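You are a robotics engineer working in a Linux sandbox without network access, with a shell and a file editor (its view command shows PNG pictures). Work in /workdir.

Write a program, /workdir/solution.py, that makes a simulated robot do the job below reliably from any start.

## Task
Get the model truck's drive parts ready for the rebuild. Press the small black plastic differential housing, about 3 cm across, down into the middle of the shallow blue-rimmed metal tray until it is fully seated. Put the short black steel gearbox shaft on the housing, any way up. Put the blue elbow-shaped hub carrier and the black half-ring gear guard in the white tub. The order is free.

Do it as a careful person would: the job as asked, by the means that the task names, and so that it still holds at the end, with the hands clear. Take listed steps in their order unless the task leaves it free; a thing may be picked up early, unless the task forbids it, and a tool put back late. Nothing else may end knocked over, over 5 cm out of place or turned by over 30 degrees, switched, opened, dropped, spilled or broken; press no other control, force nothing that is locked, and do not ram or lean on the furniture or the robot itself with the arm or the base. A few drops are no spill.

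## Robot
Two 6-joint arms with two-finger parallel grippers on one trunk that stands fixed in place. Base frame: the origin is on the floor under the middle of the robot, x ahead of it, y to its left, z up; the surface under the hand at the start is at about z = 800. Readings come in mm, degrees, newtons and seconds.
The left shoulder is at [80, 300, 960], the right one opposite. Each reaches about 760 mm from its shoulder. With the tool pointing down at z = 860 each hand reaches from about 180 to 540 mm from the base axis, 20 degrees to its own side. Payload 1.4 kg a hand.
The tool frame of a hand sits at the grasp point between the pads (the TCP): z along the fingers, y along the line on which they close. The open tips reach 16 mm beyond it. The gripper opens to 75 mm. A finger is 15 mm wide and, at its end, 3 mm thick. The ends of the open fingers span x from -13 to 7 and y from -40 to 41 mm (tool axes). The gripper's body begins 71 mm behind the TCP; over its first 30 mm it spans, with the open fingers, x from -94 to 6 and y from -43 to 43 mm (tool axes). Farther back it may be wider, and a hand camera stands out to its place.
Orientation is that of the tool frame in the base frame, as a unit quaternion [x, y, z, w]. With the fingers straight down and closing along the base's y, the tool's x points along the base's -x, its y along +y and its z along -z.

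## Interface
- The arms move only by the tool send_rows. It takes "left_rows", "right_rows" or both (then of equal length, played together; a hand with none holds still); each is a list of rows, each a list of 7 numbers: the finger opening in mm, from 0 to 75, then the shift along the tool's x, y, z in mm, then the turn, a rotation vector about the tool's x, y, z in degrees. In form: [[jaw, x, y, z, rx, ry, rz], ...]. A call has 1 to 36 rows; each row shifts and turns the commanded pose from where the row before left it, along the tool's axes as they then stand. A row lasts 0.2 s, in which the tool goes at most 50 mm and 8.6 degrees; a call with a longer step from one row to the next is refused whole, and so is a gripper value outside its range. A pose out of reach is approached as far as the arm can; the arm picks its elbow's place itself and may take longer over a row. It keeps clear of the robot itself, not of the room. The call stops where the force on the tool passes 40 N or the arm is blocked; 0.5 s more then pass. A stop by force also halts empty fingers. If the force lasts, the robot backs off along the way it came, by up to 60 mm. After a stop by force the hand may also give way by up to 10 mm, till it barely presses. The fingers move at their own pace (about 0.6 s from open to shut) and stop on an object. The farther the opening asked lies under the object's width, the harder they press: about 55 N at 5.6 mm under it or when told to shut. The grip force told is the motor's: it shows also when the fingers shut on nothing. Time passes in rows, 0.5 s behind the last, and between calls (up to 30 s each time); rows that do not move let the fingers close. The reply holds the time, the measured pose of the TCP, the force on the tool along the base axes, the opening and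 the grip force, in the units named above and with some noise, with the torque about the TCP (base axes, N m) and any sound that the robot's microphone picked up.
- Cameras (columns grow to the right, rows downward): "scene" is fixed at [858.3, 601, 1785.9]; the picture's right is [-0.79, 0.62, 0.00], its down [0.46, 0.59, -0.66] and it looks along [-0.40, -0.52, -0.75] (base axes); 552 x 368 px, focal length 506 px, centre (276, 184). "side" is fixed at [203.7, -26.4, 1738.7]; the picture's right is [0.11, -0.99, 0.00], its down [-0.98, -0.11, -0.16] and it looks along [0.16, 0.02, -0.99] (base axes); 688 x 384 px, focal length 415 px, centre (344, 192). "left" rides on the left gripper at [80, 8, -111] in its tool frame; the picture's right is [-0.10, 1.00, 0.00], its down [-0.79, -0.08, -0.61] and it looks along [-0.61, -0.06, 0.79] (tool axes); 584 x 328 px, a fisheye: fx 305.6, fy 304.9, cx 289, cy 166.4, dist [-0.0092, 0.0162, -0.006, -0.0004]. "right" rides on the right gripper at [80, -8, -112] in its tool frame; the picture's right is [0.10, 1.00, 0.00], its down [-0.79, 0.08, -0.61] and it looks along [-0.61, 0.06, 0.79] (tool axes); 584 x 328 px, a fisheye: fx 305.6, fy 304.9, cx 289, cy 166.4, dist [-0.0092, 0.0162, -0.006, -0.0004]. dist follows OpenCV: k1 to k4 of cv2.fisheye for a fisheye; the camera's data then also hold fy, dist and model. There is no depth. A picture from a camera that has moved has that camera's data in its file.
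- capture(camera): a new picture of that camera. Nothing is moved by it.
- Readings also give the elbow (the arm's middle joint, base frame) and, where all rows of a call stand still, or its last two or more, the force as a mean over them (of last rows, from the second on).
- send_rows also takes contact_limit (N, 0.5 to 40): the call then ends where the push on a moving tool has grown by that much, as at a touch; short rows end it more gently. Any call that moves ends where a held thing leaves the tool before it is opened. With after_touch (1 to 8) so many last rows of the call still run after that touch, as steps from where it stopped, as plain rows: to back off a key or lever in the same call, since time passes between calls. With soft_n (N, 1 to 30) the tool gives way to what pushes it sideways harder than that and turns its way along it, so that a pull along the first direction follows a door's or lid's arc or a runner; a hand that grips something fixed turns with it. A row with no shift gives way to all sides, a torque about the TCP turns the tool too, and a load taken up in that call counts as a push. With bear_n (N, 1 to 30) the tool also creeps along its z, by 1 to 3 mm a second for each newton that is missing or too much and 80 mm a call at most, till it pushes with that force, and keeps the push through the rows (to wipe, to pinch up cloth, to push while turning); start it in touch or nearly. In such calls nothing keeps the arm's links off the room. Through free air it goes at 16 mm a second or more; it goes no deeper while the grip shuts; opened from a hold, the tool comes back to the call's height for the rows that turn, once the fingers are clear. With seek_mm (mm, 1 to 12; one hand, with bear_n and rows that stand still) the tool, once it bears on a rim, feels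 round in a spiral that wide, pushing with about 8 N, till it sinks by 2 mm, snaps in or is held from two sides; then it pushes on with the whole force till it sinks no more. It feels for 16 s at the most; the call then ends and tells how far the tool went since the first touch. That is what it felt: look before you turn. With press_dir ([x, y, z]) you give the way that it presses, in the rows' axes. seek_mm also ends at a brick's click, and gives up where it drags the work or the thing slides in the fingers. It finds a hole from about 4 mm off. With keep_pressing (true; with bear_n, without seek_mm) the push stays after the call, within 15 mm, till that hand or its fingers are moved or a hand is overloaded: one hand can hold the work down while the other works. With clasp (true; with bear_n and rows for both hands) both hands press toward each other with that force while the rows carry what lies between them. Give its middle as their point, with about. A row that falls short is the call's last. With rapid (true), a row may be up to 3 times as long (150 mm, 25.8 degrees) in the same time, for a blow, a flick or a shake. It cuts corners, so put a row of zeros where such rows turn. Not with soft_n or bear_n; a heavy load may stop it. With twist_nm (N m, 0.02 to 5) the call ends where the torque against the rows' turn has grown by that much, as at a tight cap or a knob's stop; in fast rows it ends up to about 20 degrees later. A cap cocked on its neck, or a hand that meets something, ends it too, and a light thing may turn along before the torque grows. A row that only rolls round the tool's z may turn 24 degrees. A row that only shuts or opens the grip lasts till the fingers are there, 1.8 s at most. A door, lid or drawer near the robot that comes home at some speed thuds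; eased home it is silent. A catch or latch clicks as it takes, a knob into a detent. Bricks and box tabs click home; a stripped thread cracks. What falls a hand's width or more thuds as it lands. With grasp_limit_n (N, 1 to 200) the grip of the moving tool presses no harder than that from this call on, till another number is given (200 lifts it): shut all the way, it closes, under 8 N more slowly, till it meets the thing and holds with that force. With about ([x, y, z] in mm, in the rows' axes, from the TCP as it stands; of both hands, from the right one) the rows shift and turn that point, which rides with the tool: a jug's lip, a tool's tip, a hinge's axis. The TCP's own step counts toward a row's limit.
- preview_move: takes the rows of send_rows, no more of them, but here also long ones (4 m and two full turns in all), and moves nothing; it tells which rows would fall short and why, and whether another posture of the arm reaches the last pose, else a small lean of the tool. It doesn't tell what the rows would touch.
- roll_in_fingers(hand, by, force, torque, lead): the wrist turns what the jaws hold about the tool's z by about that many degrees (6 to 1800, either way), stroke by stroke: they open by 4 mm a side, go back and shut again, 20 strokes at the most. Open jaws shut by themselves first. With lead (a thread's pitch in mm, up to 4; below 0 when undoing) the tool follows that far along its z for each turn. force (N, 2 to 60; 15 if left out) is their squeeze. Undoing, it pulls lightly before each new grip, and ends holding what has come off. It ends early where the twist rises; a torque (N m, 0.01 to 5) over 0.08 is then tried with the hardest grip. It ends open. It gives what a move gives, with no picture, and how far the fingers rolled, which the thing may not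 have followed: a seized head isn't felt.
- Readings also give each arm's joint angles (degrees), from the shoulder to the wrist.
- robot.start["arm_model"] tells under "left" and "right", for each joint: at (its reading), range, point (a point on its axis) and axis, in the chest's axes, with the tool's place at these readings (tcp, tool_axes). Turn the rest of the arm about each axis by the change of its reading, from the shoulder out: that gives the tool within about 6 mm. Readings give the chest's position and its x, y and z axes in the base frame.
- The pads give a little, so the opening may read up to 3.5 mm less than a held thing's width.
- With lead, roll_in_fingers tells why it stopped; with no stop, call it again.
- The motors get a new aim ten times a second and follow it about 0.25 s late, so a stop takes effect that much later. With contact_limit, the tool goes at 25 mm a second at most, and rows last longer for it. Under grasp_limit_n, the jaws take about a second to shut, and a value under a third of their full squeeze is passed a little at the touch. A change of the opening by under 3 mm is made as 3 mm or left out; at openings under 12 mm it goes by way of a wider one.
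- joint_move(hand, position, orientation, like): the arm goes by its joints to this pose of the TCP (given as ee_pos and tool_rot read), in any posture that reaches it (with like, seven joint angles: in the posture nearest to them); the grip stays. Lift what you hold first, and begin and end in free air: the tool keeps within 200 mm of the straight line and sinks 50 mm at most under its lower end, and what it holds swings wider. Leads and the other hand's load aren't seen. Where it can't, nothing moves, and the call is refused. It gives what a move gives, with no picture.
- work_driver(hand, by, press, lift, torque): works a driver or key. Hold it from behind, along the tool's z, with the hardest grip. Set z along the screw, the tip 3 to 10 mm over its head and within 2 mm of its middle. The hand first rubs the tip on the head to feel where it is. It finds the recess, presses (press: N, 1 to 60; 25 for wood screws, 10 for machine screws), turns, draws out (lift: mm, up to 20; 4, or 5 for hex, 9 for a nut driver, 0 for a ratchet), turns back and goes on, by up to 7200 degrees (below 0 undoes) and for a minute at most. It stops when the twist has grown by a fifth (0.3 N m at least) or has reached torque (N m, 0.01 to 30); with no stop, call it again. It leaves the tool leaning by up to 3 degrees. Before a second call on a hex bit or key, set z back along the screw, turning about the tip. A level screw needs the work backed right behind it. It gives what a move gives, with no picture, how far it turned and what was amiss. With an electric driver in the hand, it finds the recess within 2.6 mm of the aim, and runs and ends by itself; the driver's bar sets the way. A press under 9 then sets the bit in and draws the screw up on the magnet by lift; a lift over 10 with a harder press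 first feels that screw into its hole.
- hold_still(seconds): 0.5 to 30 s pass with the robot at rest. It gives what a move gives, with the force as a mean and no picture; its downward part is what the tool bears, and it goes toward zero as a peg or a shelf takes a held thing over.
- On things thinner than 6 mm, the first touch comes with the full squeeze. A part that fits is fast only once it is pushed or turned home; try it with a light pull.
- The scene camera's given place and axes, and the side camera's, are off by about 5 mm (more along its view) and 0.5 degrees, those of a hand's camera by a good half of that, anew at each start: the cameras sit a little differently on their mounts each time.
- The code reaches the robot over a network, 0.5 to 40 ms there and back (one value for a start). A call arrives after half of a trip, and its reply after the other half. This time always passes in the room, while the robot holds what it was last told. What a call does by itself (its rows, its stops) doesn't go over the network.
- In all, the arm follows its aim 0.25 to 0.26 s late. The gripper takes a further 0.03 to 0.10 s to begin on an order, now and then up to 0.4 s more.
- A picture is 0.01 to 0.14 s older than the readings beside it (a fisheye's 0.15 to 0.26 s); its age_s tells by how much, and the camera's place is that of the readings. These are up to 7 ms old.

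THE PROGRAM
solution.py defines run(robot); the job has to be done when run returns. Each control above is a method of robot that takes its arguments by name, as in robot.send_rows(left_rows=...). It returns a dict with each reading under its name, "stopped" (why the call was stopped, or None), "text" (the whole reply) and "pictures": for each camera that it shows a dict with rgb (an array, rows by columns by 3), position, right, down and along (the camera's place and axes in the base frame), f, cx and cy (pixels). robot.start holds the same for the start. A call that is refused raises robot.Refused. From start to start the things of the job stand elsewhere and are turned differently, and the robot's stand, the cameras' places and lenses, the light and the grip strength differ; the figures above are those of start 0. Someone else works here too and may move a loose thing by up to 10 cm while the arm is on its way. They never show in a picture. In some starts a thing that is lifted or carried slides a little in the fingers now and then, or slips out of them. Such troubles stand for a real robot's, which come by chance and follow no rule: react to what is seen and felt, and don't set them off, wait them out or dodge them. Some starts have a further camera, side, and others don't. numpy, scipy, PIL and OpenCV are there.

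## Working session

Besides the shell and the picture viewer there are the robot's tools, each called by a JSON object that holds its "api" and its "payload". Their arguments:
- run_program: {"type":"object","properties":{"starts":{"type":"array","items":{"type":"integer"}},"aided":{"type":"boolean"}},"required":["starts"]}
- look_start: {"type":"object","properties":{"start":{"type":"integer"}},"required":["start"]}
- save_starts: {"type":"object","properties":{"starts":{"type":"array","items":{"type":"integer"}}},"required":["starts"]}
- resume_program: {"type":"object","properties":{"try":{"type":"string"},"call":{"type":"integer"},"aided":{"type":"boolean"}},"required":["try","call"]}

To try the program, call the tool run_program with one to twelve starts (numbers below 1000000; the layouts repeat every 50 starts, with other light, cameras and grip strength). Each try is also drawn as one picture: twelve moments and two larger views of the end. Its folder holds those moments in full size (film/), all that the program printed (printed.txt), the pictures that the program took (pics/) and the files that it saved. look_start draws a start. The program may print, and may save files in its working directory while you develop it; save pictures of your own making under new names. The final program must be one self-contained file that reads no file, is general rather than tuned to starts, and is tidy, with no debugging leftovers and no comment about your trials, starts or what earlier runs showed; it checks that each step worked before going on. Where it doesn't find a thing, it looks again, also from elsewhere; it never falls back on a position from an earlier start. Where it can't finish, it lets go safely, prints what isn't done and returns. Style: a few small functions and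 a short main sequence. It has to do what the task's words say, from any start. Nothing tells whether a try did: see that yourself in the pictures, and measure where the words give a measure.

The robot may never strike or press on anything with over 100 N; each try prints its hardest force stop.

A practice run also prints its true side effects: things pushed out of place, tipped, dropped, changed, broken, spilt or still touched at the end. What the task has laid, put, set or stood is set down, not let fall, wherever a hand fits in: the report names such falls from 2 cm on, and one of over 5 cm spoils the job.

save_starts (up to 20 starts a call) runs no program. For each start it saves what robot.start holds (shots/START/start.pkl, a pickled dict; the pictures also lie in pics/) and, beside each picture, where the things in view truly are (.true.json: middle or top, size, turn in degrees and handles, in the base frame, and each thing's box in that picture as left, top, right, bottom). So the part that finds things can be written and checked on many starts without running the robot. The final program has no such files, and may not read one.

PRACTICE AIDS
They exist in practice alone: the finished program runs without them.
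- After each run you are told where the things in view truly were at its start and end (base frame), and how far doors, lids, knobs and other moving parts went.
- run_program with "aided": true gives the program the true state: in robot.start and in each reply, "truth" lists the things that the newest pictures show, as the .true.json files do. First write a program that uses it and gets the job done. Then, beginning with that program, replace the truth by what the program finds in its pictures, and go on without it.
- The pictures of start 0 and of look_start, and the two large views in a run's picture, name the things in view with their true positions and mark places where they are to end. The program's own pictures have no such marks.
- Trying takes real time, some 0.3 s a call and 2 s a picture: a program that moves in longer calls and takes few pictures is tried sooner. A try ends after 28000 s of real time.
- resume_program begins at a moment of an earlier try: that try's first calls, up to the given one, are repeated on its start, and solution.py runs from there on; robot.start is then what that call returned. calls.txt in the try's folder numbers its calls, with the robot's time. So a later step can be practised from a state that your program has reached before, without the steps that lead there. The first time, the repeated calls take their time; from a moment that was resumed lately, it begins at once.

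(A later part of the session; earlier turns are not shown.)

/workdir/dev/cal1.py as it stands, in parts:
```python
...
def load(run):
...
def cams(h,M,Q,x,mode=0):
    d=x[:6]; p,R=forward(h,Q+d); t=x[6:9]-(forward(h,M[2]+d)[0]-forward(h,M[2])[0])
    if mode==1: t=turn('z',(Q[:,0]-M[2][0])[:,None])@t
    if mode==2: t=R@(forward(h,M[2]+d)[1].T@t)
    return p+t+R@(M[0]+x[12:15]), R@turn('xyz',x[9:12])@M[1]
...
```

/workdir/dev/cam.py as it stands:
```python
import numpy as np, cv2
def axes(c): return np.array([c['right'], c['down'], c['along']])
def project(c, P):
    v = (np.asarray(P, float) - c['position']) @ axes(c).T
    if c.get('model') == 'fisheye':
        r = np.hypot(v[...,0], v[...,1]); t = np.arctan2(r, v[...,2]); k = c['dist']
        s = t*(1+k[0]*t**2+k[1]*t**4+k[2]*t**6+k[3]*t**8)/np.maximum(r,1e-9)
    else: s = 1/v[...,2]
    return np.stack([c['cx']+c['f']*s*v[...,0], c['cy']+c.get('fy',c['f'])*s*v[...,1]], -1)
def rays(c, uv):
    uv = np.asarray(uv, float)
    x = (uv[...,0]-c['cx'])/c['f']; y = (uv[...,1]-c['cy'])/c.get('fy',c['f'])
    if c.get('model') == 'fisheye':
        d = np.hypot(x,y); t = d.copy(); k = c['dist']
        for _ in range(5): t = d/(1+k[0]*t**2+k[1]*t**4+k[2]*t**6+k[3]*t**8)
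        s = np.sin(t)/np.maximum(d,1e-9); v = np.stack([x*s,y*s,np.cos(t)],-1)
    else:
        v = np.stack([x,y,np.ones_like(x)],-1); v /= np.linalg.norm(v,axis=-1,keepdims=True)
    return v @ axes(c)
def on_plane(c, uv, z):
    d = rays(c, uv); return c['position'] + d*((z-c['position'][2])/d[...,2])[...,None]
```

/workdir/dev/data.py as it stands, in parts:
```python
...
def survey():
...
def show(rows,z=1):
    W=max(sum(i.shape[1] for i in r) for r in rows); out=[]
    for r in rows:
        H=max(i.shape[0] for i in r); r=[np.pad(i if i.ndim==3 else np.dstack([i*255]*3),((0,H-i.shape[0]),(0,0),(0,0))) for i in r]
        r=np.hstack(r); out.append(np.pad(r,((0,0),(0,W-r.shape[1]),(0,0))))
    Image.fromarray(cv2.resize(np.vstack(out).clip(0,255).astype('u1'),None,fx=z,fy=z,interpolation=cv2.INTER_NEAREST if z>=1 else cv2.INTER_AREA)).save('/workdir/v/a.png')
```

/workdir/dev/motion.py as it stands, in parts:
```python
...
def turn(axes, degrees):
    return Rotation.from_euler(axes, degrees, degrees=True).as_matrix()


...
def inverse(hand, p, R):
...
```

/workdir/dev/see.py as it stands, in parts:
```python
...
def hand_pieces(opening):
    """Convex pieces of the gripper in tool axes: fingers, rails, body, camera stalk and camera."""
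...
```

```bash
cd /workdir; ls . dev runs; cat solution.py
```

```text
.:
dev
lib_dev.py
pics
runs
shots
solution.py
start0
v

dev:
__pycache__
cal1.py
calfit.py
cam.py
carve.py
data.py
ex.py
joints.py
kin.py
mont.py
motion.py
ortho1.py
ortho2.py
ring.py
see.py
sfm1.py
sfm2.py
sfm3.py
sfm4.py
survey_exp.py

runs:
003_start0
004_start3
005_start9
006_start9
007_start9
008_start9
009_start9
010_start9
011_start9
012_start9
013_start9
014_start9
015_start9
016_start9
017_start9
018_start0
018_start1
018_start2
018_start3
018_start4
018_start5
018_start6
018_start7
019_start3
import sys; sys.path.insert(0,'/workdir/dev')
from ex import *
def run(robot):
    robot = Logged(robot)
    try: main(robot)
    finally: robot.save()
def main(robot):
    A,B=Arm(robot,'left'),Arm(robot,'right')
    B.move([380,-170,985],tool(60,35),learn=False); A.jaw=30
    for yaw,t in ((-120,0),(-75,0),(-30,0),(15,0),(60,0)):
        A.move([430,10,860],tool(yaw,t),still=2,learn=False); robot.capture(camera='right'); robot.capture(camera='left')
    for j in (0,75):
        A.jaw=j; A.move([430,10,860],tool(-120,0),still=4,learn=False); robot.capture(camera='right'); robot.capture(camera='left')
```

```bash
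cd /workdir; cat dev/see.py dev/data.py dev/cal1.py dev/ortho1.py
```

```text
import cv2
import numpy as np
from motion import turn, wrap

TABLE = 800.0


def prism(outline, low, high, taper=1.0):
    """Corners of an upright convex piece; taper scales its foot."""
    xy = np.reshape(outline, (-1, 2)).astype(float)
    return np.r_[np.c_[xy * taper, np.full(len(xy), low)], np.c_[xy, np.full(len(xy), high)]]


def circle(radius, x=0.0, y=0.0, n=12):
    a = np.arange(n) * 2 * np.pi / n
    return np.c_[x + radius * np.cos(a), y + radius * np.sin(a)]


def hand_pieces(opening):
    """Convex pieces of the gripper in tool axes: fingers, rails, body, camera stalk and camera."""
    h = opening / 2
    finger = [(16, -3, 3), (0, -21, 8), (-12, -35, 13), (-33, -60, 30), (-45, -70, 32)]
    pieces = [np.array([(x, side * y, z) for z, back, thick in pair for x in (back, 7.5) for y in (h, h + thick)])
              for pair in zip(finger, finger[1:]) for side in (1, -1)]
    boxes = [(-94, 8, h + 33, -65, -45), (-94, 8, 43, -180, -65), (8, 74, 16, -129, -113), (74, 106, 24, -135, -102)]
    return pieces + [prism([x0, -y, x1, -y, x1, y, x0, y], z0, z1) for x0, x1, y, z0, z1 in boxes]


def ramp(value, zero, one):
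    return np.clip((value - zero) / (one - zero), 0, 1)


def blur(image, sigma):
    return cv2.GaussianBlur(image, (0, 0), sigma)


class View:
    def __init__(self, picture, at, axes, hand):
        self.picture, self.at, self.axes = picture, at, axes
        self.free = np.ones(picture['rgb'].shape[:2], np.float32)
        for piece in hand:
            mids = (piece[:, None] + piece).reshape(-1, 3) / 2
            cv2.fillConvexPoly(self.free, cv2.convexHull(self.pixels(mids).astype(np.int32)), 0)
        self.maps = self.colour_maps()
        self.free = cv2.erode(self.free, np.ones((7, 7)))

    def pixels(self, points):
        c, v = self.picture, (points - self.at) @ self.axes
        r = np.hypot(v[..., 0], v[..., 1]) + 1e-9
        t = np.arctan2(r, v[..., 2])
        s = t * np.polyval([*c['dist'][::-1], 1], np.minimum(t * t, 1.5)) / r
        return np.stack([c['cx'] + c['f'] * s * v[..., 0], c['cy'] + c['fy'] * s * v[..., 1]], -1).astype(np.float32)

    def sample(self, name, points):
        uv = self.pixels(points)
        return [cv2.remap(image, uv, None, cv2.INTER_LINEAR) for image in (self.maps[name], self.free)]

    def colour_maps(self):
        rgb = self.picture['rgb'].astype(np.float32) + 1
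        red, blue, soft = rgb[..., 0], rgb[..., 2], blur(rgb, 1.5)
        warmth = soft[..., 0] / soft[..., 2]
        grey = np.median(warmth[self.free == 0])
        wood = np.median(soft[(warmth > 1.2 * grey) & (warmth < 1.8 * grey)], axis=0)
        tint = wood[0] / wood[2]
        bare = ((np.abs(warmth / tint - 1) < 0.15) & (soft[..., 0] > 0.45 * wood[0])).astype(np.float32)
        bare = cv2.erode(bare, np.ones((5, 5)))
        ground = (blur(red * bare, 6) + 0.01 * wood[0]) / (blur(bare, 6) + 0.01)
        neutral = red - blue * tint / 1.5
        cover = np.maximum(ramp(red / ground, 0.85, 0.3), ramp(3 * neutral / ground, 0.7, 0.25))
        blueness = ramp(neutral / wood[0], -0.05, -0.2)
        return {'cover': cover, 'blue': blueness, 'black': cover * (1 - blueness),
                'white': cover * ramp(blue / wood[2], 1.0, 1.4), 'light': rgb.max(2) / wood[0]}


class Patch:
    """An undistorted cut-out of a view, centred on a point."""
    def __init__(self, view, name, centre, radius):
        distance = np.linalg.norm(centre - view.at)
        along = (centre - view.at) / distance
        right = np.cross(view.axes[:, 1], along)
        right /= np.linalg.norm(right)
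        self.at, self.axes = view.at, np.c_[right, np.cross(along, right), along]
        self.f = min(view.picture['f'], 50 * distance / radius)
        self.scale = self.f / distance
        self.half = int(radius * self.scale)
        v, u = np.mgrid[-self.half:self.half + 1, -self.half:self.half + 1] / self.f
        self.points = view.at + np.dstack([u, v, np.ones_like(u)]) @ self.axes.T
        self.seen, self.free = view.sample(name, self.points)

    def draw(self, pieces):
        size = 2 * self.half + 1
        image = np.zeros((4 * size, 4 * size), np.uint8)
        for piece in pieces:
            v = (piece - self.at) @ self.axes
            if v[:, 2].min() > 10:
                uv = (v[:, :2] / v[:, 2:] * self.f + self.half) * 4 + 1.5
                cv2.fillConvexPoly(image, cv2.convexHull((uv * 16).astype(np.int32)), 255, shift=4)
        return blur(cv2.resize(image, (size, size), interpolation=cv2.INTER_AREA).astype(np.float32) / 255, 0.9)


def placed(pieces, pose):
    R = turn('z', pose[3])
    return [piece @ R.T + pose[:3] for piece in pieces]


def fit(patches, pieces, pose, spread=(20, 20, 3, 40), rounds=8):
    start, pose, spread = np.array(pose, float), np.array(pose, float), np.array(spread, float)
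    def misfit(pose):
        shape = placed(pieces, pose)
        return np.concatenate([((p.draw(shape) - p.seen) * p.free).ravel() for p in patches] + [(pose - start) / spread])
    for _ in range(rounds):
        e = misfit(pose)
        J = np.array([(misfit(pose + d) - misfit(pose - d)) / (2 * d.sum()) for d in np.diag([.4, .4, .4, 1.5])])
        step = np.linalg.solve(J @ J.T, -J @ e)
        pose += step
        if np.abs(step).max() < 0.1: break
    return pose
import sys; sys.path.insert(0,'/workdir/dev')
import pickle, time, numpy as np, cv2
from see import *
from motion import forward
import cal1
from PIL import Image
np.set_printoptions(suppress=True,linewidth=200)
def survey():
    D=pickle.load(open('/workdir/v/survey.pkl','rb')); out={}
    for (n,h),(V,x,M,T) in D.items():
        L=[]
        for c in V:
            A=np.c_[c['right'],c['down'],c['along']]; R=A@(turn('xyz',x[9:12])@M[1]).T; p=c['position']-R@(M[0]+x[12:15])
            v=View(c,c['position'],A,[pc@R.T+p for pc in hand_pieces(75)[:9]]); v.tool=p,R; L.append(v)
        out[n,h]=L,T
    return out
def show(rows,z=1):
    W=max(sum(i.shape[1] for i in r) for r in rows); out=[]
    for r in rows:
        H=max(i.shape[0] for i in r); r=[np.pad(i if i.ndim==3 else np.dstack([i*255]*3),((0,H-i.shape[0]),(0,0),(0,0))) for i in r]
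        r=np.hstack(r); out.append(np.pad(r,((0,0),(0,W-r.shape[1]),(0,0))))
    Image.fromarray(cv2.resize(np.vstack(out).clip(0,255).astype('u1'),None,fx=z,fy=z,interpolation=cv2.INTER_NEAREST if z>=1 else cv2.INTER_AREA)).save('/workdir/v/a.png')
import sys; sys.path.insert(0,'/workdir/dev')
import pickle, time, cv2, numpy as np
from motion import *
from cam import *
from kin import pose
from scipy.optimize import least_squares
np.set_printoptions(suppress=True,linewidth=200)
def load(run):
    L=pickle.load(open(run+'/log.pkl','rb')); s=L[0][2]; V={}; M={}
    for h in SIDE:
        p,R=pose(s,h); c=s['pictures'][h]; M[h]=(R.T@(c['position']-p),R.T@axes(c).T,inverse(h,p,R)); V[h]=[]
    for n,k,r in L:
        if n=='capture' and k['camera'] in SIDE:
            h=k['camera']; c=r['pictures'][h]; R=axes(c).T@M[h][1].T; p=c['position']-R@M[h][0]
            V[h].append(dict(c=c,q=inverse(h,p,R),h=h))
    T={}
    for t in s['truth']:
        T.setdefault(t['name']+(' top' if 'top' in t else ''),t)
    return V,M,T
def features(V):
    mx=np.percentile([v['c']['rgb'].max(2) for v in V],85,axis=0)
    free=cv2.erode((mx>95).astype(np.uint8),np.ones((11,11)))
    sift=cv2.SIFT_create(contrastThreshold=0.02)
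    for v in V:
        g=cv2.cvtColor(v['c']['rgb'],cv2.COLOR_RGB2GRAY); g=(255*(g/255.)**0.7).astype(np.uint8)
        kp,de=sift.detectAndCompute(g,free)
        v['uv']=np.array([k.pt for k in kp])-0.25; v['de']=np.sqrt(de/de.sum(1,keepdims=True)); v['d']=rays(v['c'],v['uv'])@axes(v['c']).T
def match(V):
    out=[]
    for a in range(len(V)):
        for b in range(a):
            S=V[a]['de']@V[b]['de'].T; j=S.argmax(1); d=np.sqrt(2-2*np.partition(S,-2,1)[:,-2:].clip(0,1))
            ia=np.flatnonzero((d[:,1]<0.75*d[:,0])&(S.argmax(0)[j]==np.arange(len(j))))
            out.append(np.c_[np.full(len(ia),a),np.full(len(ia),b),V[a]['d'][ia],V[b]['d'][j[ia]]])
    out=np.vstack(out); return out[:,0].astype(int),out[:,1].astype(int),out[:,2:5],out[:,5:8]
PR=np.r_[.3,.3,.3,4,4,4,4,4,4,.3,.3,.3,2.5,2.5,2.5]
NOISE=np.array([.16,.06,.06,.12,.25,.12])
def cams(h,M,Q,x,mode=0):
    d=x[:6]; p,R=forward(h,Q+d); t=x[6:9]-(forward(h,M[2]+d)[0]-forward(h,M[2])[0])
    if mode==1: t=turn('z',(Q[:,0]-M[2][0])[:,None])@t
    if mode==2: t=R@(forward(h,M[2]+d)[1].T@t)
    return p+t+R@(M[0]+x[12:15]), R@turn('xyz',x[9:12])@M[1]
def epi(o,A,m):
    a,b,da,db=m; u=np.einsum('nij,nj->ni',A[a],da); v=np.einsum('nij,nj->ni',A[b],db); t=o[b]-o[a]
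    n1,n2=np.cross(t,u),np.cross(t,v)
    return np.degrees((n1*v).sum(1)/np.sqrt((n1**2).sum(1)+(n2**2).sum(1)))
def calibrate(h,V,M,m,mode=0):
    Q=np.array([v['q'] for v in V]); x=np.zeros(15)
    def f(x,s,m):
        n=x[15:].reshape(-1,6)*NOISE if len(x)>15 else 0
        e=epi(*cams(h,M,Q+n,x[:15]*PR,mode),m)/s
        return np.r_[np.sign(e)*np.sqrt(2*np.log1p(e*e/2)),x]
    for s in (2,.7,.25): x=least_squares(f,x,args=(s,m),method='lm',max_nfev=300,ftol=1e-4).x
    ok=np.abs(epi(*cams(h,M,Q,x*PR,mode),m))<.8; m=[k[ok] for k in m]
    x=np.r_[x,np.zeros(6*len(V))]
    r=least_squares(f,x,args=(.08,m),method='lm',max_nfev=1000,ftol=1e-4); x=r.x
    C=np.sqrt(np.diag(np.linalg.inv(r.jac.T@r.jac)))[:15]*PR
    e=epi(*cams(h,M,Q+x[15:].reshape(-1,6)*NOISE,x[:15]*PR,mode),m)
    return x[:15]*PR,x[15:].reshape(-1,6)*NOISE,r.cost,C,(len(ok),ok.sum(),np.median(np.abs(e)).round(3),np.bincount(np.r_[m[0],m[1]],minlength=len(V)))
if __name__=='__main__':
  for n in range(8):
    V,M,T=load(f'runs/018_start{n}')
    for h in SIDE:
        t0=time.time(); features(V[h]); m=match(V[h]); res=[calibrate(h,V[h],M[h],m,mode) for mode in (0,1,2)]
        x,nz,c,C,info=res[0]
        print(n,h,x.round(1),'cost',[round(r[2]) for r in res],info[:3],info[3].min(),nz.std(0).round(2),round(time.time()-t0,1))
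  print(C.round(2))
from cal1 import *
from PIL import Image
out={}
for n in range(8):
    V,M,T=load(f'runs/018_start{n}')
    for h in SIDE:
        features(V[h]); x,nz,*_=calibrate(h,V[h],M[h],match(V[h]))
        o,A=cams(h,M[h],np.array([v['q'] for v in V[h]])+nz,x)
        mx=np.percentile([v['c']['rgb'].max(2) for v in V[h]],85,axis=0); free=cv2.erode((mx>95).astype(np.uint8),np.ones((9,9)))
        out[n,h]=[dict(v['c'],position=o[i],right=A[i][:,0],down=A[i][:,1],along=A[i][:,2],free=free,q=v['q']+nz[i]) for i,v in enumerate(V[h])],x,M[h],T
pickle.dump(out,open('v/survey.pkl','wb'))
```

```bash
cd /workdir; cat dev/motion.py dev/kin.py dev/cam.py dev/ex.py dev/survey_exp.py lib_dev.py dev/mont.py
```

```text
import numpy as np
from scipy.spatial.transform import Rotation

SIDE = {'left': 1, 'right': -1}
UPPER, FORE, WRIST, HAND, CRANK = 264.0, 252.3, 73.8, 166.5, 44.0
FRICTION = np.array([0.2, 0.6, 0.45, 0.4, 0.25, 0.3])
DOWN = np.diag([-1.0, 1.0, -1.0])


def turn(axes, degrees):
    return Rotation.from_euler(axes, degrees, degrees=True).as_matrix()


def tool(yaw, tilt):
    return turn('ZY', [yaw, -tilt]) @ DOWN


def wrap(a):
    return (a + 180) % 360 - 180


def forward(hand, q):
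    az, lift, bend, pitch, out, roll = np.moveaxis(np.asarray(q, float), -1, 0)
    e = np.radians([lift, lift - bend, lift - bend - pitch])
    links = np.array([UPPER, FORE, WRIST])
    r, z = 20 + links @ np.cos(e), links @ np.sin(e)
    R = (turn('ZYZ', np.stack([az, bend + pitch - lift, out], -1))
         @ turn('YZ', np.stack([90 + 0 * roll, roll], -1)))
    wrist = np.stack([60 + r * np.cos(np.radians(az)), 300 * SIDE[hand] + r * np.sin(np.radians(az)), 960 + z], -1)
    return wrist + R @ [CRANK, 0, HAND], R


def inverse(hand, p, R):
    w = p - R @ [CRANK, 0, HAND] - [60, 300 * SIDE[hand], 960]
    az = np.degrees(np.arctan2(w[1], w[0]))
    L = turn('z', -az) @ R
    dip = np.arctan2(L[2, 2], L[0, 2])
    r, z = np.hypot(w[0], w[1]) - 20 - WRIST * np.cos(dip), w[2] - WRIST * np.sin(dip)
    bend = np.arccos(np.clip((r * r + z * z - UPPER ** 2 - FORE ** 2) / (2 * UPPER * FORE), -1, 1))
    lift = np.arctan2(z, r) + np.arctan2(FORE * np.sin(bend), UPPER + FORE * np.cos(bend))
    x0 = np.array([np.sin(dip), 0, -np.cos(dip)])
    roll = np.arctan2(L[:, 0] @ np.cross(L[:, 2], x0), L[:, 0] @ x0)
    return np.r_[az, np.degrees([lift, bend, lift - bend - dip, np.arcsin(L[1, 2]), roll])]


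LOW = np.array([-100, -20, 14, -68, -80, -112])
HIGH = np.array([100, 150, 155, 98, 80, 112])


class Arm:
    def __init__(self, robot, hand):
        self.robot, self.hand = robot, hand
        self.offset, self.shift = np.zeros(6), np.zeros(3)
        self.jaw = 75.0
        self.read(robot.start)
        self.resync()

    def read(self, reply):
        self.reply = reply
        self.raw = (np.array(reply[self.hand + '_ee_pos']), Rotation.from_quat(reply[self.hand + '_tool_rot']).as_matrix())
        self.q = inverse(self.hand, *self.raw)
        self.opening = reply[self.hand + '_opening']
        self.force = np.array(reply.get(self.hand + '_mean force', reply[self.hand + '_force']))

    def resync(self):
        self.aim = self.q.copy()
        self.lag = np.array([-FRICTION, FRICTION])

    def pose(self, q=None):
        p, R = forward(self.hand, (self.q if q is None else q) + self.offset)
        return p + self.shift, R

    def joints(self, p, R):
        return inverse(self.hand, np.asarray(p) - self.shift, R) - self.offset

    def reaches(self, p, R):
        q = self.joints(p, R)
        return bool(np.all((q > LOW) & (q < HIGH)))

    def send(self, aims, still=0, **options):
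        p, R = forward(self.hand, np.vstack([self.aim, aims]))
        back = R[:-1].transpose(0, 2, 1)
        rows = np.c_[np.full(len(back), self.jaw), (back @ np.diff(p, axis=0)[..., None])[..., 0],
                     Rotation.from_matrix(back @ R[1:]).as_rotvec(degrees=True)].tolist()
        rows += [[self.jaw, 0, 0, 0, 0, 0, 0]] * still
        self.aim = np.array(aims[-1])
        for i in range(0, len(rows), 36):
            reply = self.robot.send_rows(**{self.hand + '_rows': rows[i:i + 36]}, **options)
            self.read(reply)
            if reply['stopped'] or 'out of reach' in reply['text']:
                self.resync()
                return False
        return True

    def line(self, p, R, step):
        p0, R0 = self.pose()
        q0, q1 = self.q, self.joints(p, R)
        n = int(np.ceil(max(np.linalg.norm(p - p0) / step, np.abs(q1 - q0).max() / 6, Rotation.from_matrix(R0.T @ R).magnitude() / 0.11, 1)))
        path = q0 + np.linspace(0, 1, n + 1)[1:, None] * (q1 - q0)
        straight = [self.joints(p0 + (p - p0) * (i + 1) / n, self.pose(q)[1]) for i, q in enumerate(path)]
        return np.array(straight) if np.all((straight > LOW) & (straight < HIGH + 4)) else path

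    def move(self, p, R=None, step=30, still=0, learn=True, **options):
        R = self.pose()[1] if R is None else R
        path = self.line(np.asarray(p, float), R, step)
        lag, aims, last, way = self.aim - self.q, [], self.q, np.zeros(6, int)
        for q in path:
            going = np.abs(q - last) > 0.06
            way = np.where(going, np.sign(q - last), way).astype(int)
            lag = np.where(going, self.lag[(way > 0) * 1, range(6)], lag)
            last = np.where(going, q, last)
            aims.append(last + lag)
        done = self.send(aims, still, **options)
        if done and learn:
            for j in np.flatnonzero(way):
                self.lag[int(way[j] > 0), j] = np.clip(self.aim[j] - self.q[j], -2.5, 2.5)
        return done

    def settle(self, p, R, tolerance=0.7, tries=5, **options):
        errs = []
        for _ in range(tries):
            self.move(p, R, **options)
            errs.append((self.pose()[0] - p).round(1).tolist())
            if np.linalg.norm(self.pose()[0] - p) < tolerance:
                break
        print('settle', errs, self.lag.round(2).tolist())

    def grip(self, jaw, **options):
        self.jaw = jaw
        self.send([self.aim], still=2, **options)
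import numpy as np, pickle
from scipy.spatial.transform import Rotation as Rot
def rot(ax, deg): return Rot.from_euler(ax, deg, degrees=True).as_matrix()
def pose(r, h): return np.array(r[h+'_ee_pos'], float), Rot.from_quat(r[h+'_tool_rot']).as_matrix()
def tool_R(yaw, tilt=0.0, lean=0.0):
    return rot('z', yaw) @ rot('y', -tilt) @ np.diag([-1., 1, -1]) @ rot('x', lean)
def fk(m, q, chest=np.array([0,0,960.])):
    R = np.eye(3); t = np.zeros(3)
    for a, p, q0, qq in zip(m['axis'], m['point'], m['at'], q):
        a = np.array(a); p = np.array(p)
        if not a.any(): continue
        Rj = Rot.from_rotvec(a/np.linalg.norm(a)*np.radians(qq-q0)).as_matrix()
        t = t + R @ (p - Rj @ p); R = R @ Rj
    A = Rot.from_matrix(np.array(m['tool_axes']).T).as_matrix()
    return R @ np.array(m['tcp']) + t + chest, R @ A
SIDE = {'left': 1, 'right': -1}
def ik(h, p, R):
    """joint readings (7) or None; also wrist distance"""
    s = SIDE[h]
    W = p - 166.5*R[:,2] - 44.0*R[:,0] - np.array([60, 300*s, 960.])
    az = np.arctan2(W[1], W[0])
    Rz = rot('z', np.degrees(az))
    L = Rz.T @ R
    z = L[:,2]
    out = np.arcsin(z[1]); pitch = np.arctan2(z[2], z[0])
    P = np.array([np.hypot(W[0], W[1]) - 20, W[2]]) - 73.8*np.array([np.cos(pitch), np.sin(pitch)])
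    d = np.hypot(*P); a, b = 264.0, 252.3
    dd = min(d, a+b-1e-6)
    d1 = np.arctan2(P[1], P[0]) + np.arccos((a*a+dd*dd-b*b)/(2*a*dd))
    bend = np.pi - np.arccos((a*a+b*b-dd*dd)/(2*a*b))
    x0 = np.array([np.sin(pitch), 0, -np.cos(pitch)]); y0 = np.cross(z, x0)
    roll = np.arctan2(L[:,0] @ y0, L[:,0] @ x0)
    D = np.degrees
    return np.array([-s*D(az), 90-D(d1), 0, D(bend)+13.76, D(d1-bend-pitch)-13.76, 90+s*D(out), -s*D(roll)]), d
class Logged:
    def __init__(s, robot):
        s.r = robot; s.start = robot.start; s.Refused = robot.Refused; s.log = [('start', {}, robot.start)]
    def __getattr__(s, n):
        f = getattr(s.r, n)
        def g(**k):
            r = f(**k); s.log.append((n, k, r)); return r
        return g
    def note(s, **k): s.log.append(('note', k, None))
    def save(s): pickle.dump(s.log, open('log.pkl', 'wb'))
class Arm:
    def __init__(s, robot, h):
        s.robot, s.h = robot, h
        s.r = robot.start
        s.p, s.R = pose(robot.start, h)
        s.jaw = 75
    @property
    def mp(s): return pose(s.r, s.h)[0]
    @property
    def mR(s): return pose(s.r, s.h)[1]
    def yaw(s, p, R):
        az = np.degrees(np.arctan2(p[1]-300*SIDE[s.h], p[0]-60))
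        y = np.degrees(np.arctan2(-R[0,1], R[1,1]))
        return az + (y-az+180) % 360 - 180
    def sync(s): s.p, s.R = pose(s.r, s.h)
    def go(s, p, R=None, jaw=None, step=30, still=0, say=True, **kw):
        if jaw is not None: s.jaw = jaw
        if R is None: R = s.R
        p = np.array(p, float)
        y0, y1 = s.yaw(s.p, s.R), s.yaw(p, R)
        A0, A1 = rot('z', -y0) @ s.R, rot('z', -y1) @ R
        rv = Rot.from_matrix(A0.T @ A1).as_rotvec()
        n = int(max(1, np.ceil(np.linalg.norm(p - s.p) / step), np.ceil(np.hypot(np.degrees(np.linalg.norm(rv)), y1-y0) / 7.5)))
        rows = []
        Rc = s.R
        for i in range(1, n+1):
            Rn = rot('z', y0+(y1-y0)*i/n) @ A0 @ Rot.from_rotvec(rv*i/n).as_matrix()
            rows.append([s.jaw, *(Rc.T @ (p - s.p) / n), *Rot.from_matrix(Rc.T @ Rn).as_rotvec(degrees=True)])
            Rc = Rn
        rows += [[s.jaw,0,0,0,0,0,0]]*still
        rows = [[float(x) for x in r] for r in rows]
        r = s.r = s.robot.send_rows(**{s.h + '_rows': rows}, **kw)
        s.p, s.R = p, R
        mp, mR = pose(r, s.h)
        if r['stopped']: s.sync()
        if say: print(s.h, 'cmd', p.round(1), 'err', (mp - p).round(1), 'dq', (np.array(r[s.h+'_joint angles'])-ik(s.h,p,R)[0]).round(1), r['stopped'], r[s.h+'_force'], r[s.h+'_opening'], [ (k,v) for k,v in r.items() if 'sound' in k or 'hear' in k])
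        return r
    def reach(s, p, R=None, n=2, **k):
        p = np.array(p, float)
        s.go(p, R, **k)
        for i in range(n-1):
            s.go(s.p + p - s.mp, **k)
import numpy as np, cv2
def axes(c): return np.array([c['right'], c['down'], c['along']])
def project(c, P):
    v = (np.asarray(P, float) - c['position']) @ axes(c).T
    if c.get('model') == 'fisheye':
        r = np.hypot(v[...,0], v[...,1]); t = np.arctan2(r, v[...,2]); k = c['dist']
        s = t*(1+k[0]*t**2+k[1]*t**4+k[2]*t**6+k[3]*t**8)/np.maximum(r,1e-9)
    else: s = 1/v[...,2]
    return np.stack([c['cx']+c['f']*s*v[...,0], c['cy']+c.get('fy',c['f'])*s*v[...,1]], -1)
def rays(c, uv):
    uv = np.asarray(uv, float)
    x = (uv[...,0]-c['cx'])/c['f']; y = (uv[...,1]-c['cy'])/c.get('fy',c['f'])
    if c.get('model') == 'fisheye':
        d = np.hypot(x,y); t = d.copy(); k = c['dist']
        for _ in range(5): t = d/(1+k[0]*t**2+k[1]*t**4+k[2]*t**6+k[3]*t**8)
        s = np.sin(t)/np.maximum(d,1e-9); v = np.stack([x*s,y*s,np.cos(t)],-1)
    else:
        v = np.stack([x,y,np.ones_like(x)],-1); v /= np.linalg.norm(v,axis=-1,keepdims=True)
    return v @ axes(c)
def on_plane(c, uv, z):
    d = rays(c, uv); return c['position'] + d*((z-c['position'][2])/d[...,2])[...,None]
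from kin import Logged
from motion import *
np.set_printoptions(suppress=True, linewidth=200)
KNOWN = None
def extra(r):
    return [l for l in r['text'].split('\n') if not l.startswith(('t:','left','right','chest'))]
class Truth:
    def __init__(s, robot): s.robot=robot; s.T={}; s.upd(robot.start)
    def upd(s, r):
        for t in r.get('truth', []):
            s.T[t['name'] + (' top' if 'top' in t else '')] = t
    def look(s, cam):
        r = s.robot.capture(camera=cam); s.upd(r); return r
    def show(s, tag, *names):
        print(tag, *[(n[-7:], s.T[n]['centre'], s.T[n]['yaw'], s.T[n]['tilt'], s.T[n]['foot_top_z']) for n in names])
def cal9(A):
    # own joint conventions: az, lift, bend, pitch, out, roll
    A.offset = np.array([.1, -.19, .22, 5.83, -.38, -4.2]); A.shift = np.array([20.7, 3.2, -1.2])
def say(tag, A):
    print(tag, A.pose()[0].round(1), 'F', A.force, 'lag', (A.aim-A.q).round(1), 'open', A.opening, A.reply[A.hand+'_gripper_force'], extra(A.reply))
K=np.array([80,80,80,10,10,10.])
def jac(h,q):
    p1,R1=forward(h,q); J=[]
    for j in range(6):
        p2,R2=forward(h,q+np.eye(6)[j]*.01); J.append(np.r_[(p2-p1)/1000,Rotation.from_matrix(R2@R1.T).as_rotvec()]/np.radians(.01))
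    return np.array(J)
def press_dq(A,F,lever):
    return np.degrees(jac(A.hand,A.q+A.offset)@np.r_[0,0,-F,np.cross(np.array(lever)/1000,[0,0,-F])]/K)
def plain(A,p,R,step=30,still=0,**o):
    return A.send(A.line(np.asarray(p,float),R,step),still,**o)
def fine(A,p,R,tol=1.0,tries=8,w=(1,1,1)):
    A.move(p,R)
    for i in range(tries):
        e=(p-A.pose()[0])
        if np.linalg.norm(e*w)<tol: break
        A.send([A.aim+0.7*(A.joints(p,R)-A.q)])
    return i,(-e).round(1)
import sys; sys.path.insert(0,'/workdir/dev')
from ex import *
def run(robot):
    robot = Logged(robot)
    try: main(robot)
    finally: robot.save()
POSES=[(330,230,980,-30,0),(230,100,970,-50,-5),(300,-10,950,-15,5),(420,-40,950,10,20),(500,40,950,-40,20),(480,160,960,-90,10),(380,130,930,-130,5),(350,50,920,-75,25),(430,80,920,-25,35),(400,100,920,40,10),(450,150,940,0,10),(300,150,920,10,20)]
def main(robot):
    arms={h:Arm(robot,h) for h in SIDE}
    def park(A): A.move([290,390*SIDE[A.hand],950],tool(20*SIDE[A.hand],0),step=45,learn=False)
    park(arms['right'])
    for h,A in arms.items():
        s=SIDE[h]
        for x,y,z,yaw,t in POSES:
            A.move([x,y*s,z],tool(yaw*s,t),step=45,still=2,learn=False); robot.capture(camera=h)
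        park(A)
    robot.capture(camera='scene')
import pickle, json, glob, numpy as np
def load(n):
    s=pickle.load(open(f'shots/{n}/start.pkl','rb'))
    T={}
    for f in glob.glob(f'shots/{n}/pics/*.true.json'):
        for t in json.load(open(f))['things']:
            T.setdefault(t['name'],t)
    return s,T
import sys,pickle,numpy as np,cv2
from PIL import Image
L=pickle.load(open(sys.argv[1]+'/log.pkl','rb'))
ims=[list(r['pictures'].values())[0]['rgb'] for n,k,r in L if n=='capture']
print(len(ims))
idx=eval(sys.argv[2]); x0,x1,y0,y1=eval(sys.argv[3]) if len(sys.argv)>3 else (0,584,0,328); z=float(sys.argv[4]) if len(sys.argv)>4 else 1; nc=int(sys.argv[5]) if len(sys.argv)>5 else 3
out=[]
for i in idx:
    im=cv2.resize((255*(ims[i][y0:y1,x0:x1]/255)**.65).astype('u1'),None,fx=z,fy=z,interpolation=cv2.INTER_CUBIC); cv2.putText(im,str(i),(2,14),0,.5,(255,0,0)); out.append(im)
while len(out)%nc: out.append(out[0]*0)
Image.fromarray(np.vstack([np.hstack(out[i:i+nc]) for i in range(0,len(out),nc)])).save('v/a.png')
```

```bash
cd /workdir; python dev/mont.py runs/019_start3 "[0,2,4,6,8,10,12,1,11]" "(0,584,0,328)" 1 3; cat runs/019_start3/printed.txt | head
```

```text
14
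```

View /workdir/v/a.png

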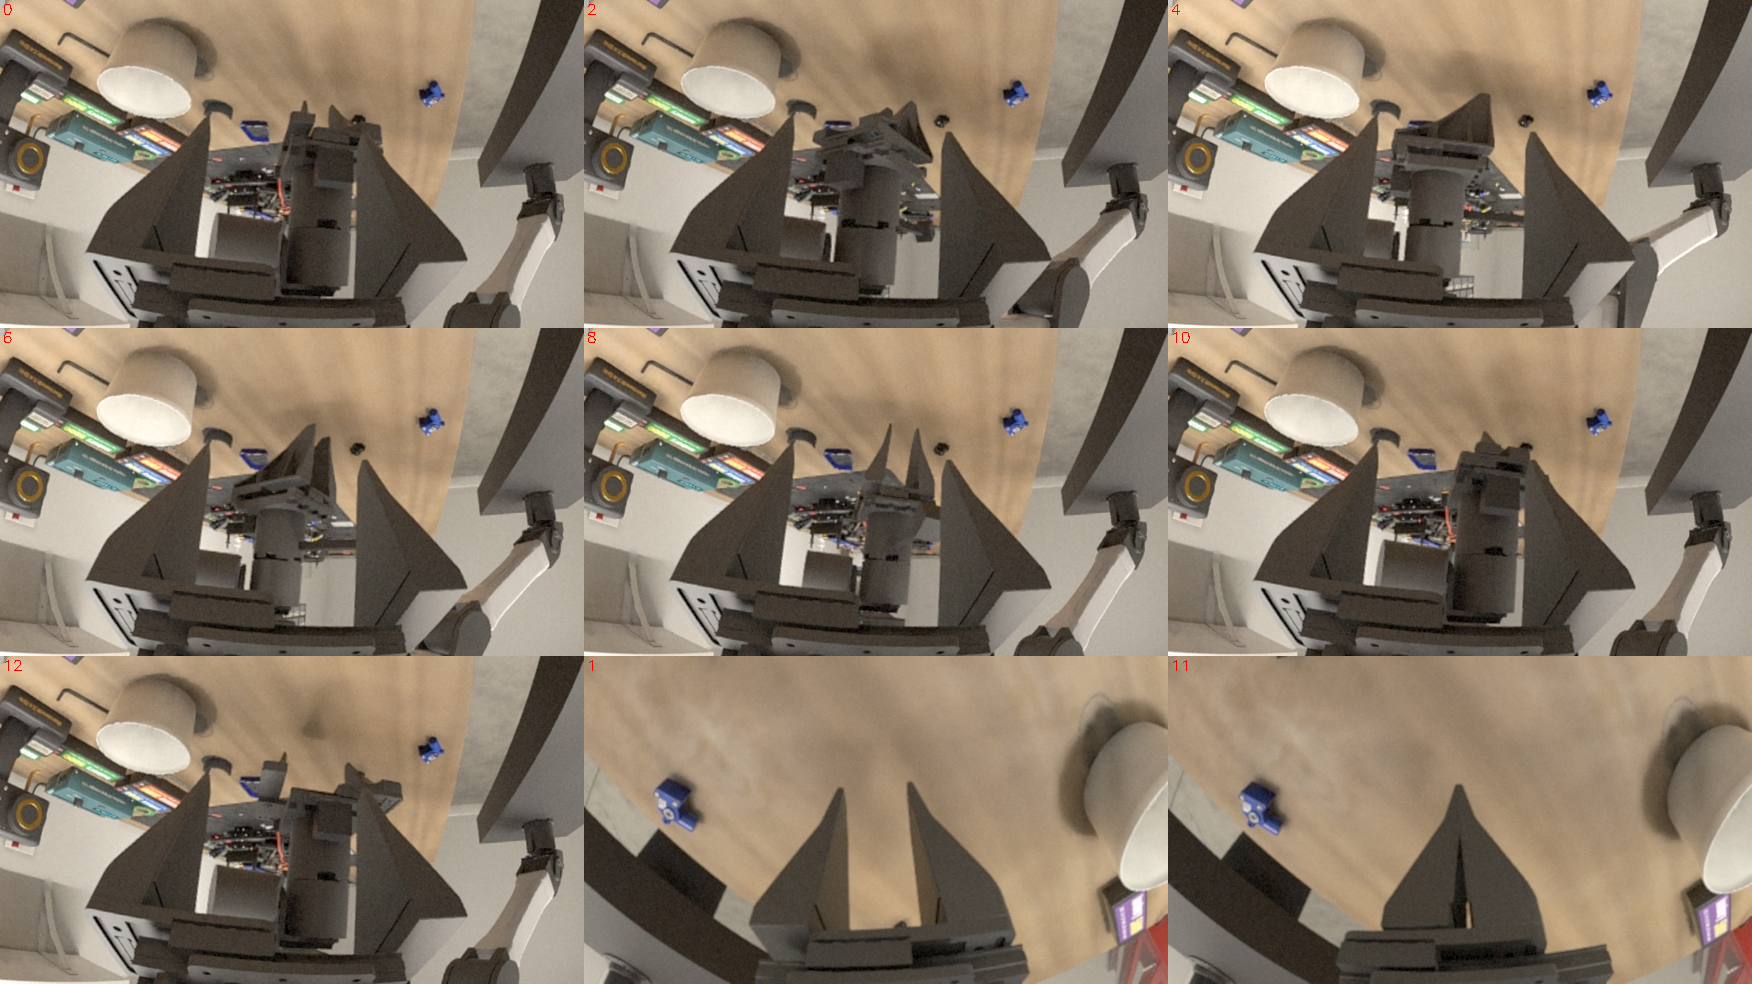

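```bash
cd /workdir; cat > dev/handfit.py <<'E'
from data import *
from cam import project
from kin import pose
from motion import inverse
import importlib, see
D=pickle.load(open('v/survey.pkl','rb'))
L=pickle.load(open('runs/019_start3/log.pkl','rb'))
def cam(h,c):
    V,x,M,T=D[3,h]
    R=np.c_[c['right'],c['down'],c['along']]@M[1].T; p=c['position']-R@M[0]; q=inverse(h,p,R)
    o,A=cal1.cams(h,M,q[None],x); o,A=o[0],A[0]
    Rt=A@(turn('xyz',x[9:12])@M[1]).T; pt=o-Rt@(M[0]+x[12:15])
    return dict(c,position=o,right=A[:,0],down=A[:,1],along=A[:,2]),pt,Rt
C=[r['pictures'][k['camera']] for n,k,r in L if n=='capture']
op=[30]*5+[0,75]
def overlay(c,pcs,box,z):
    x0,x1,y0,y1=box
    im=cv2.resize((255*(c['rgb'][y0:y1,x0:x1]/255)**.6).astype('u1'),None,fx=z,fy=z,interpolation=cv2.INTER_CUBIC)
    for k,pc in enumerate(pcs):
        uv=(project(c,pc)-[x0,y0]+.5)*z-.5
        cv2.polylines(im,[cv2.convexHull(uv.astype(np.int32))],True,[(255,0,0),(0,255,0),(0,255,255),(255,255,0)][k%4],1)
    return im
if __name__=='__main__':
  rows=[[],[],[]]
  for i in range(7):
    cr,_,_=cam('right',C[2*i]); cl,p,R=cam('left',C[2*i+1])
    pcs=[pc@R.T+p for pc in see.hand_pieces(op[i])]
    if i in (0,1,2,3,4,6): rows[0 if i<3 else 1].append(overlay(cr,pcs,(210,410,80,230),3))
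    if i in (0,5,6): rows[2].append(overlay(cl,pcs[:-3],(0,584,0,328),1))
  show(rows)
E
python dev/handfit.py
```

```text
(no output)
```

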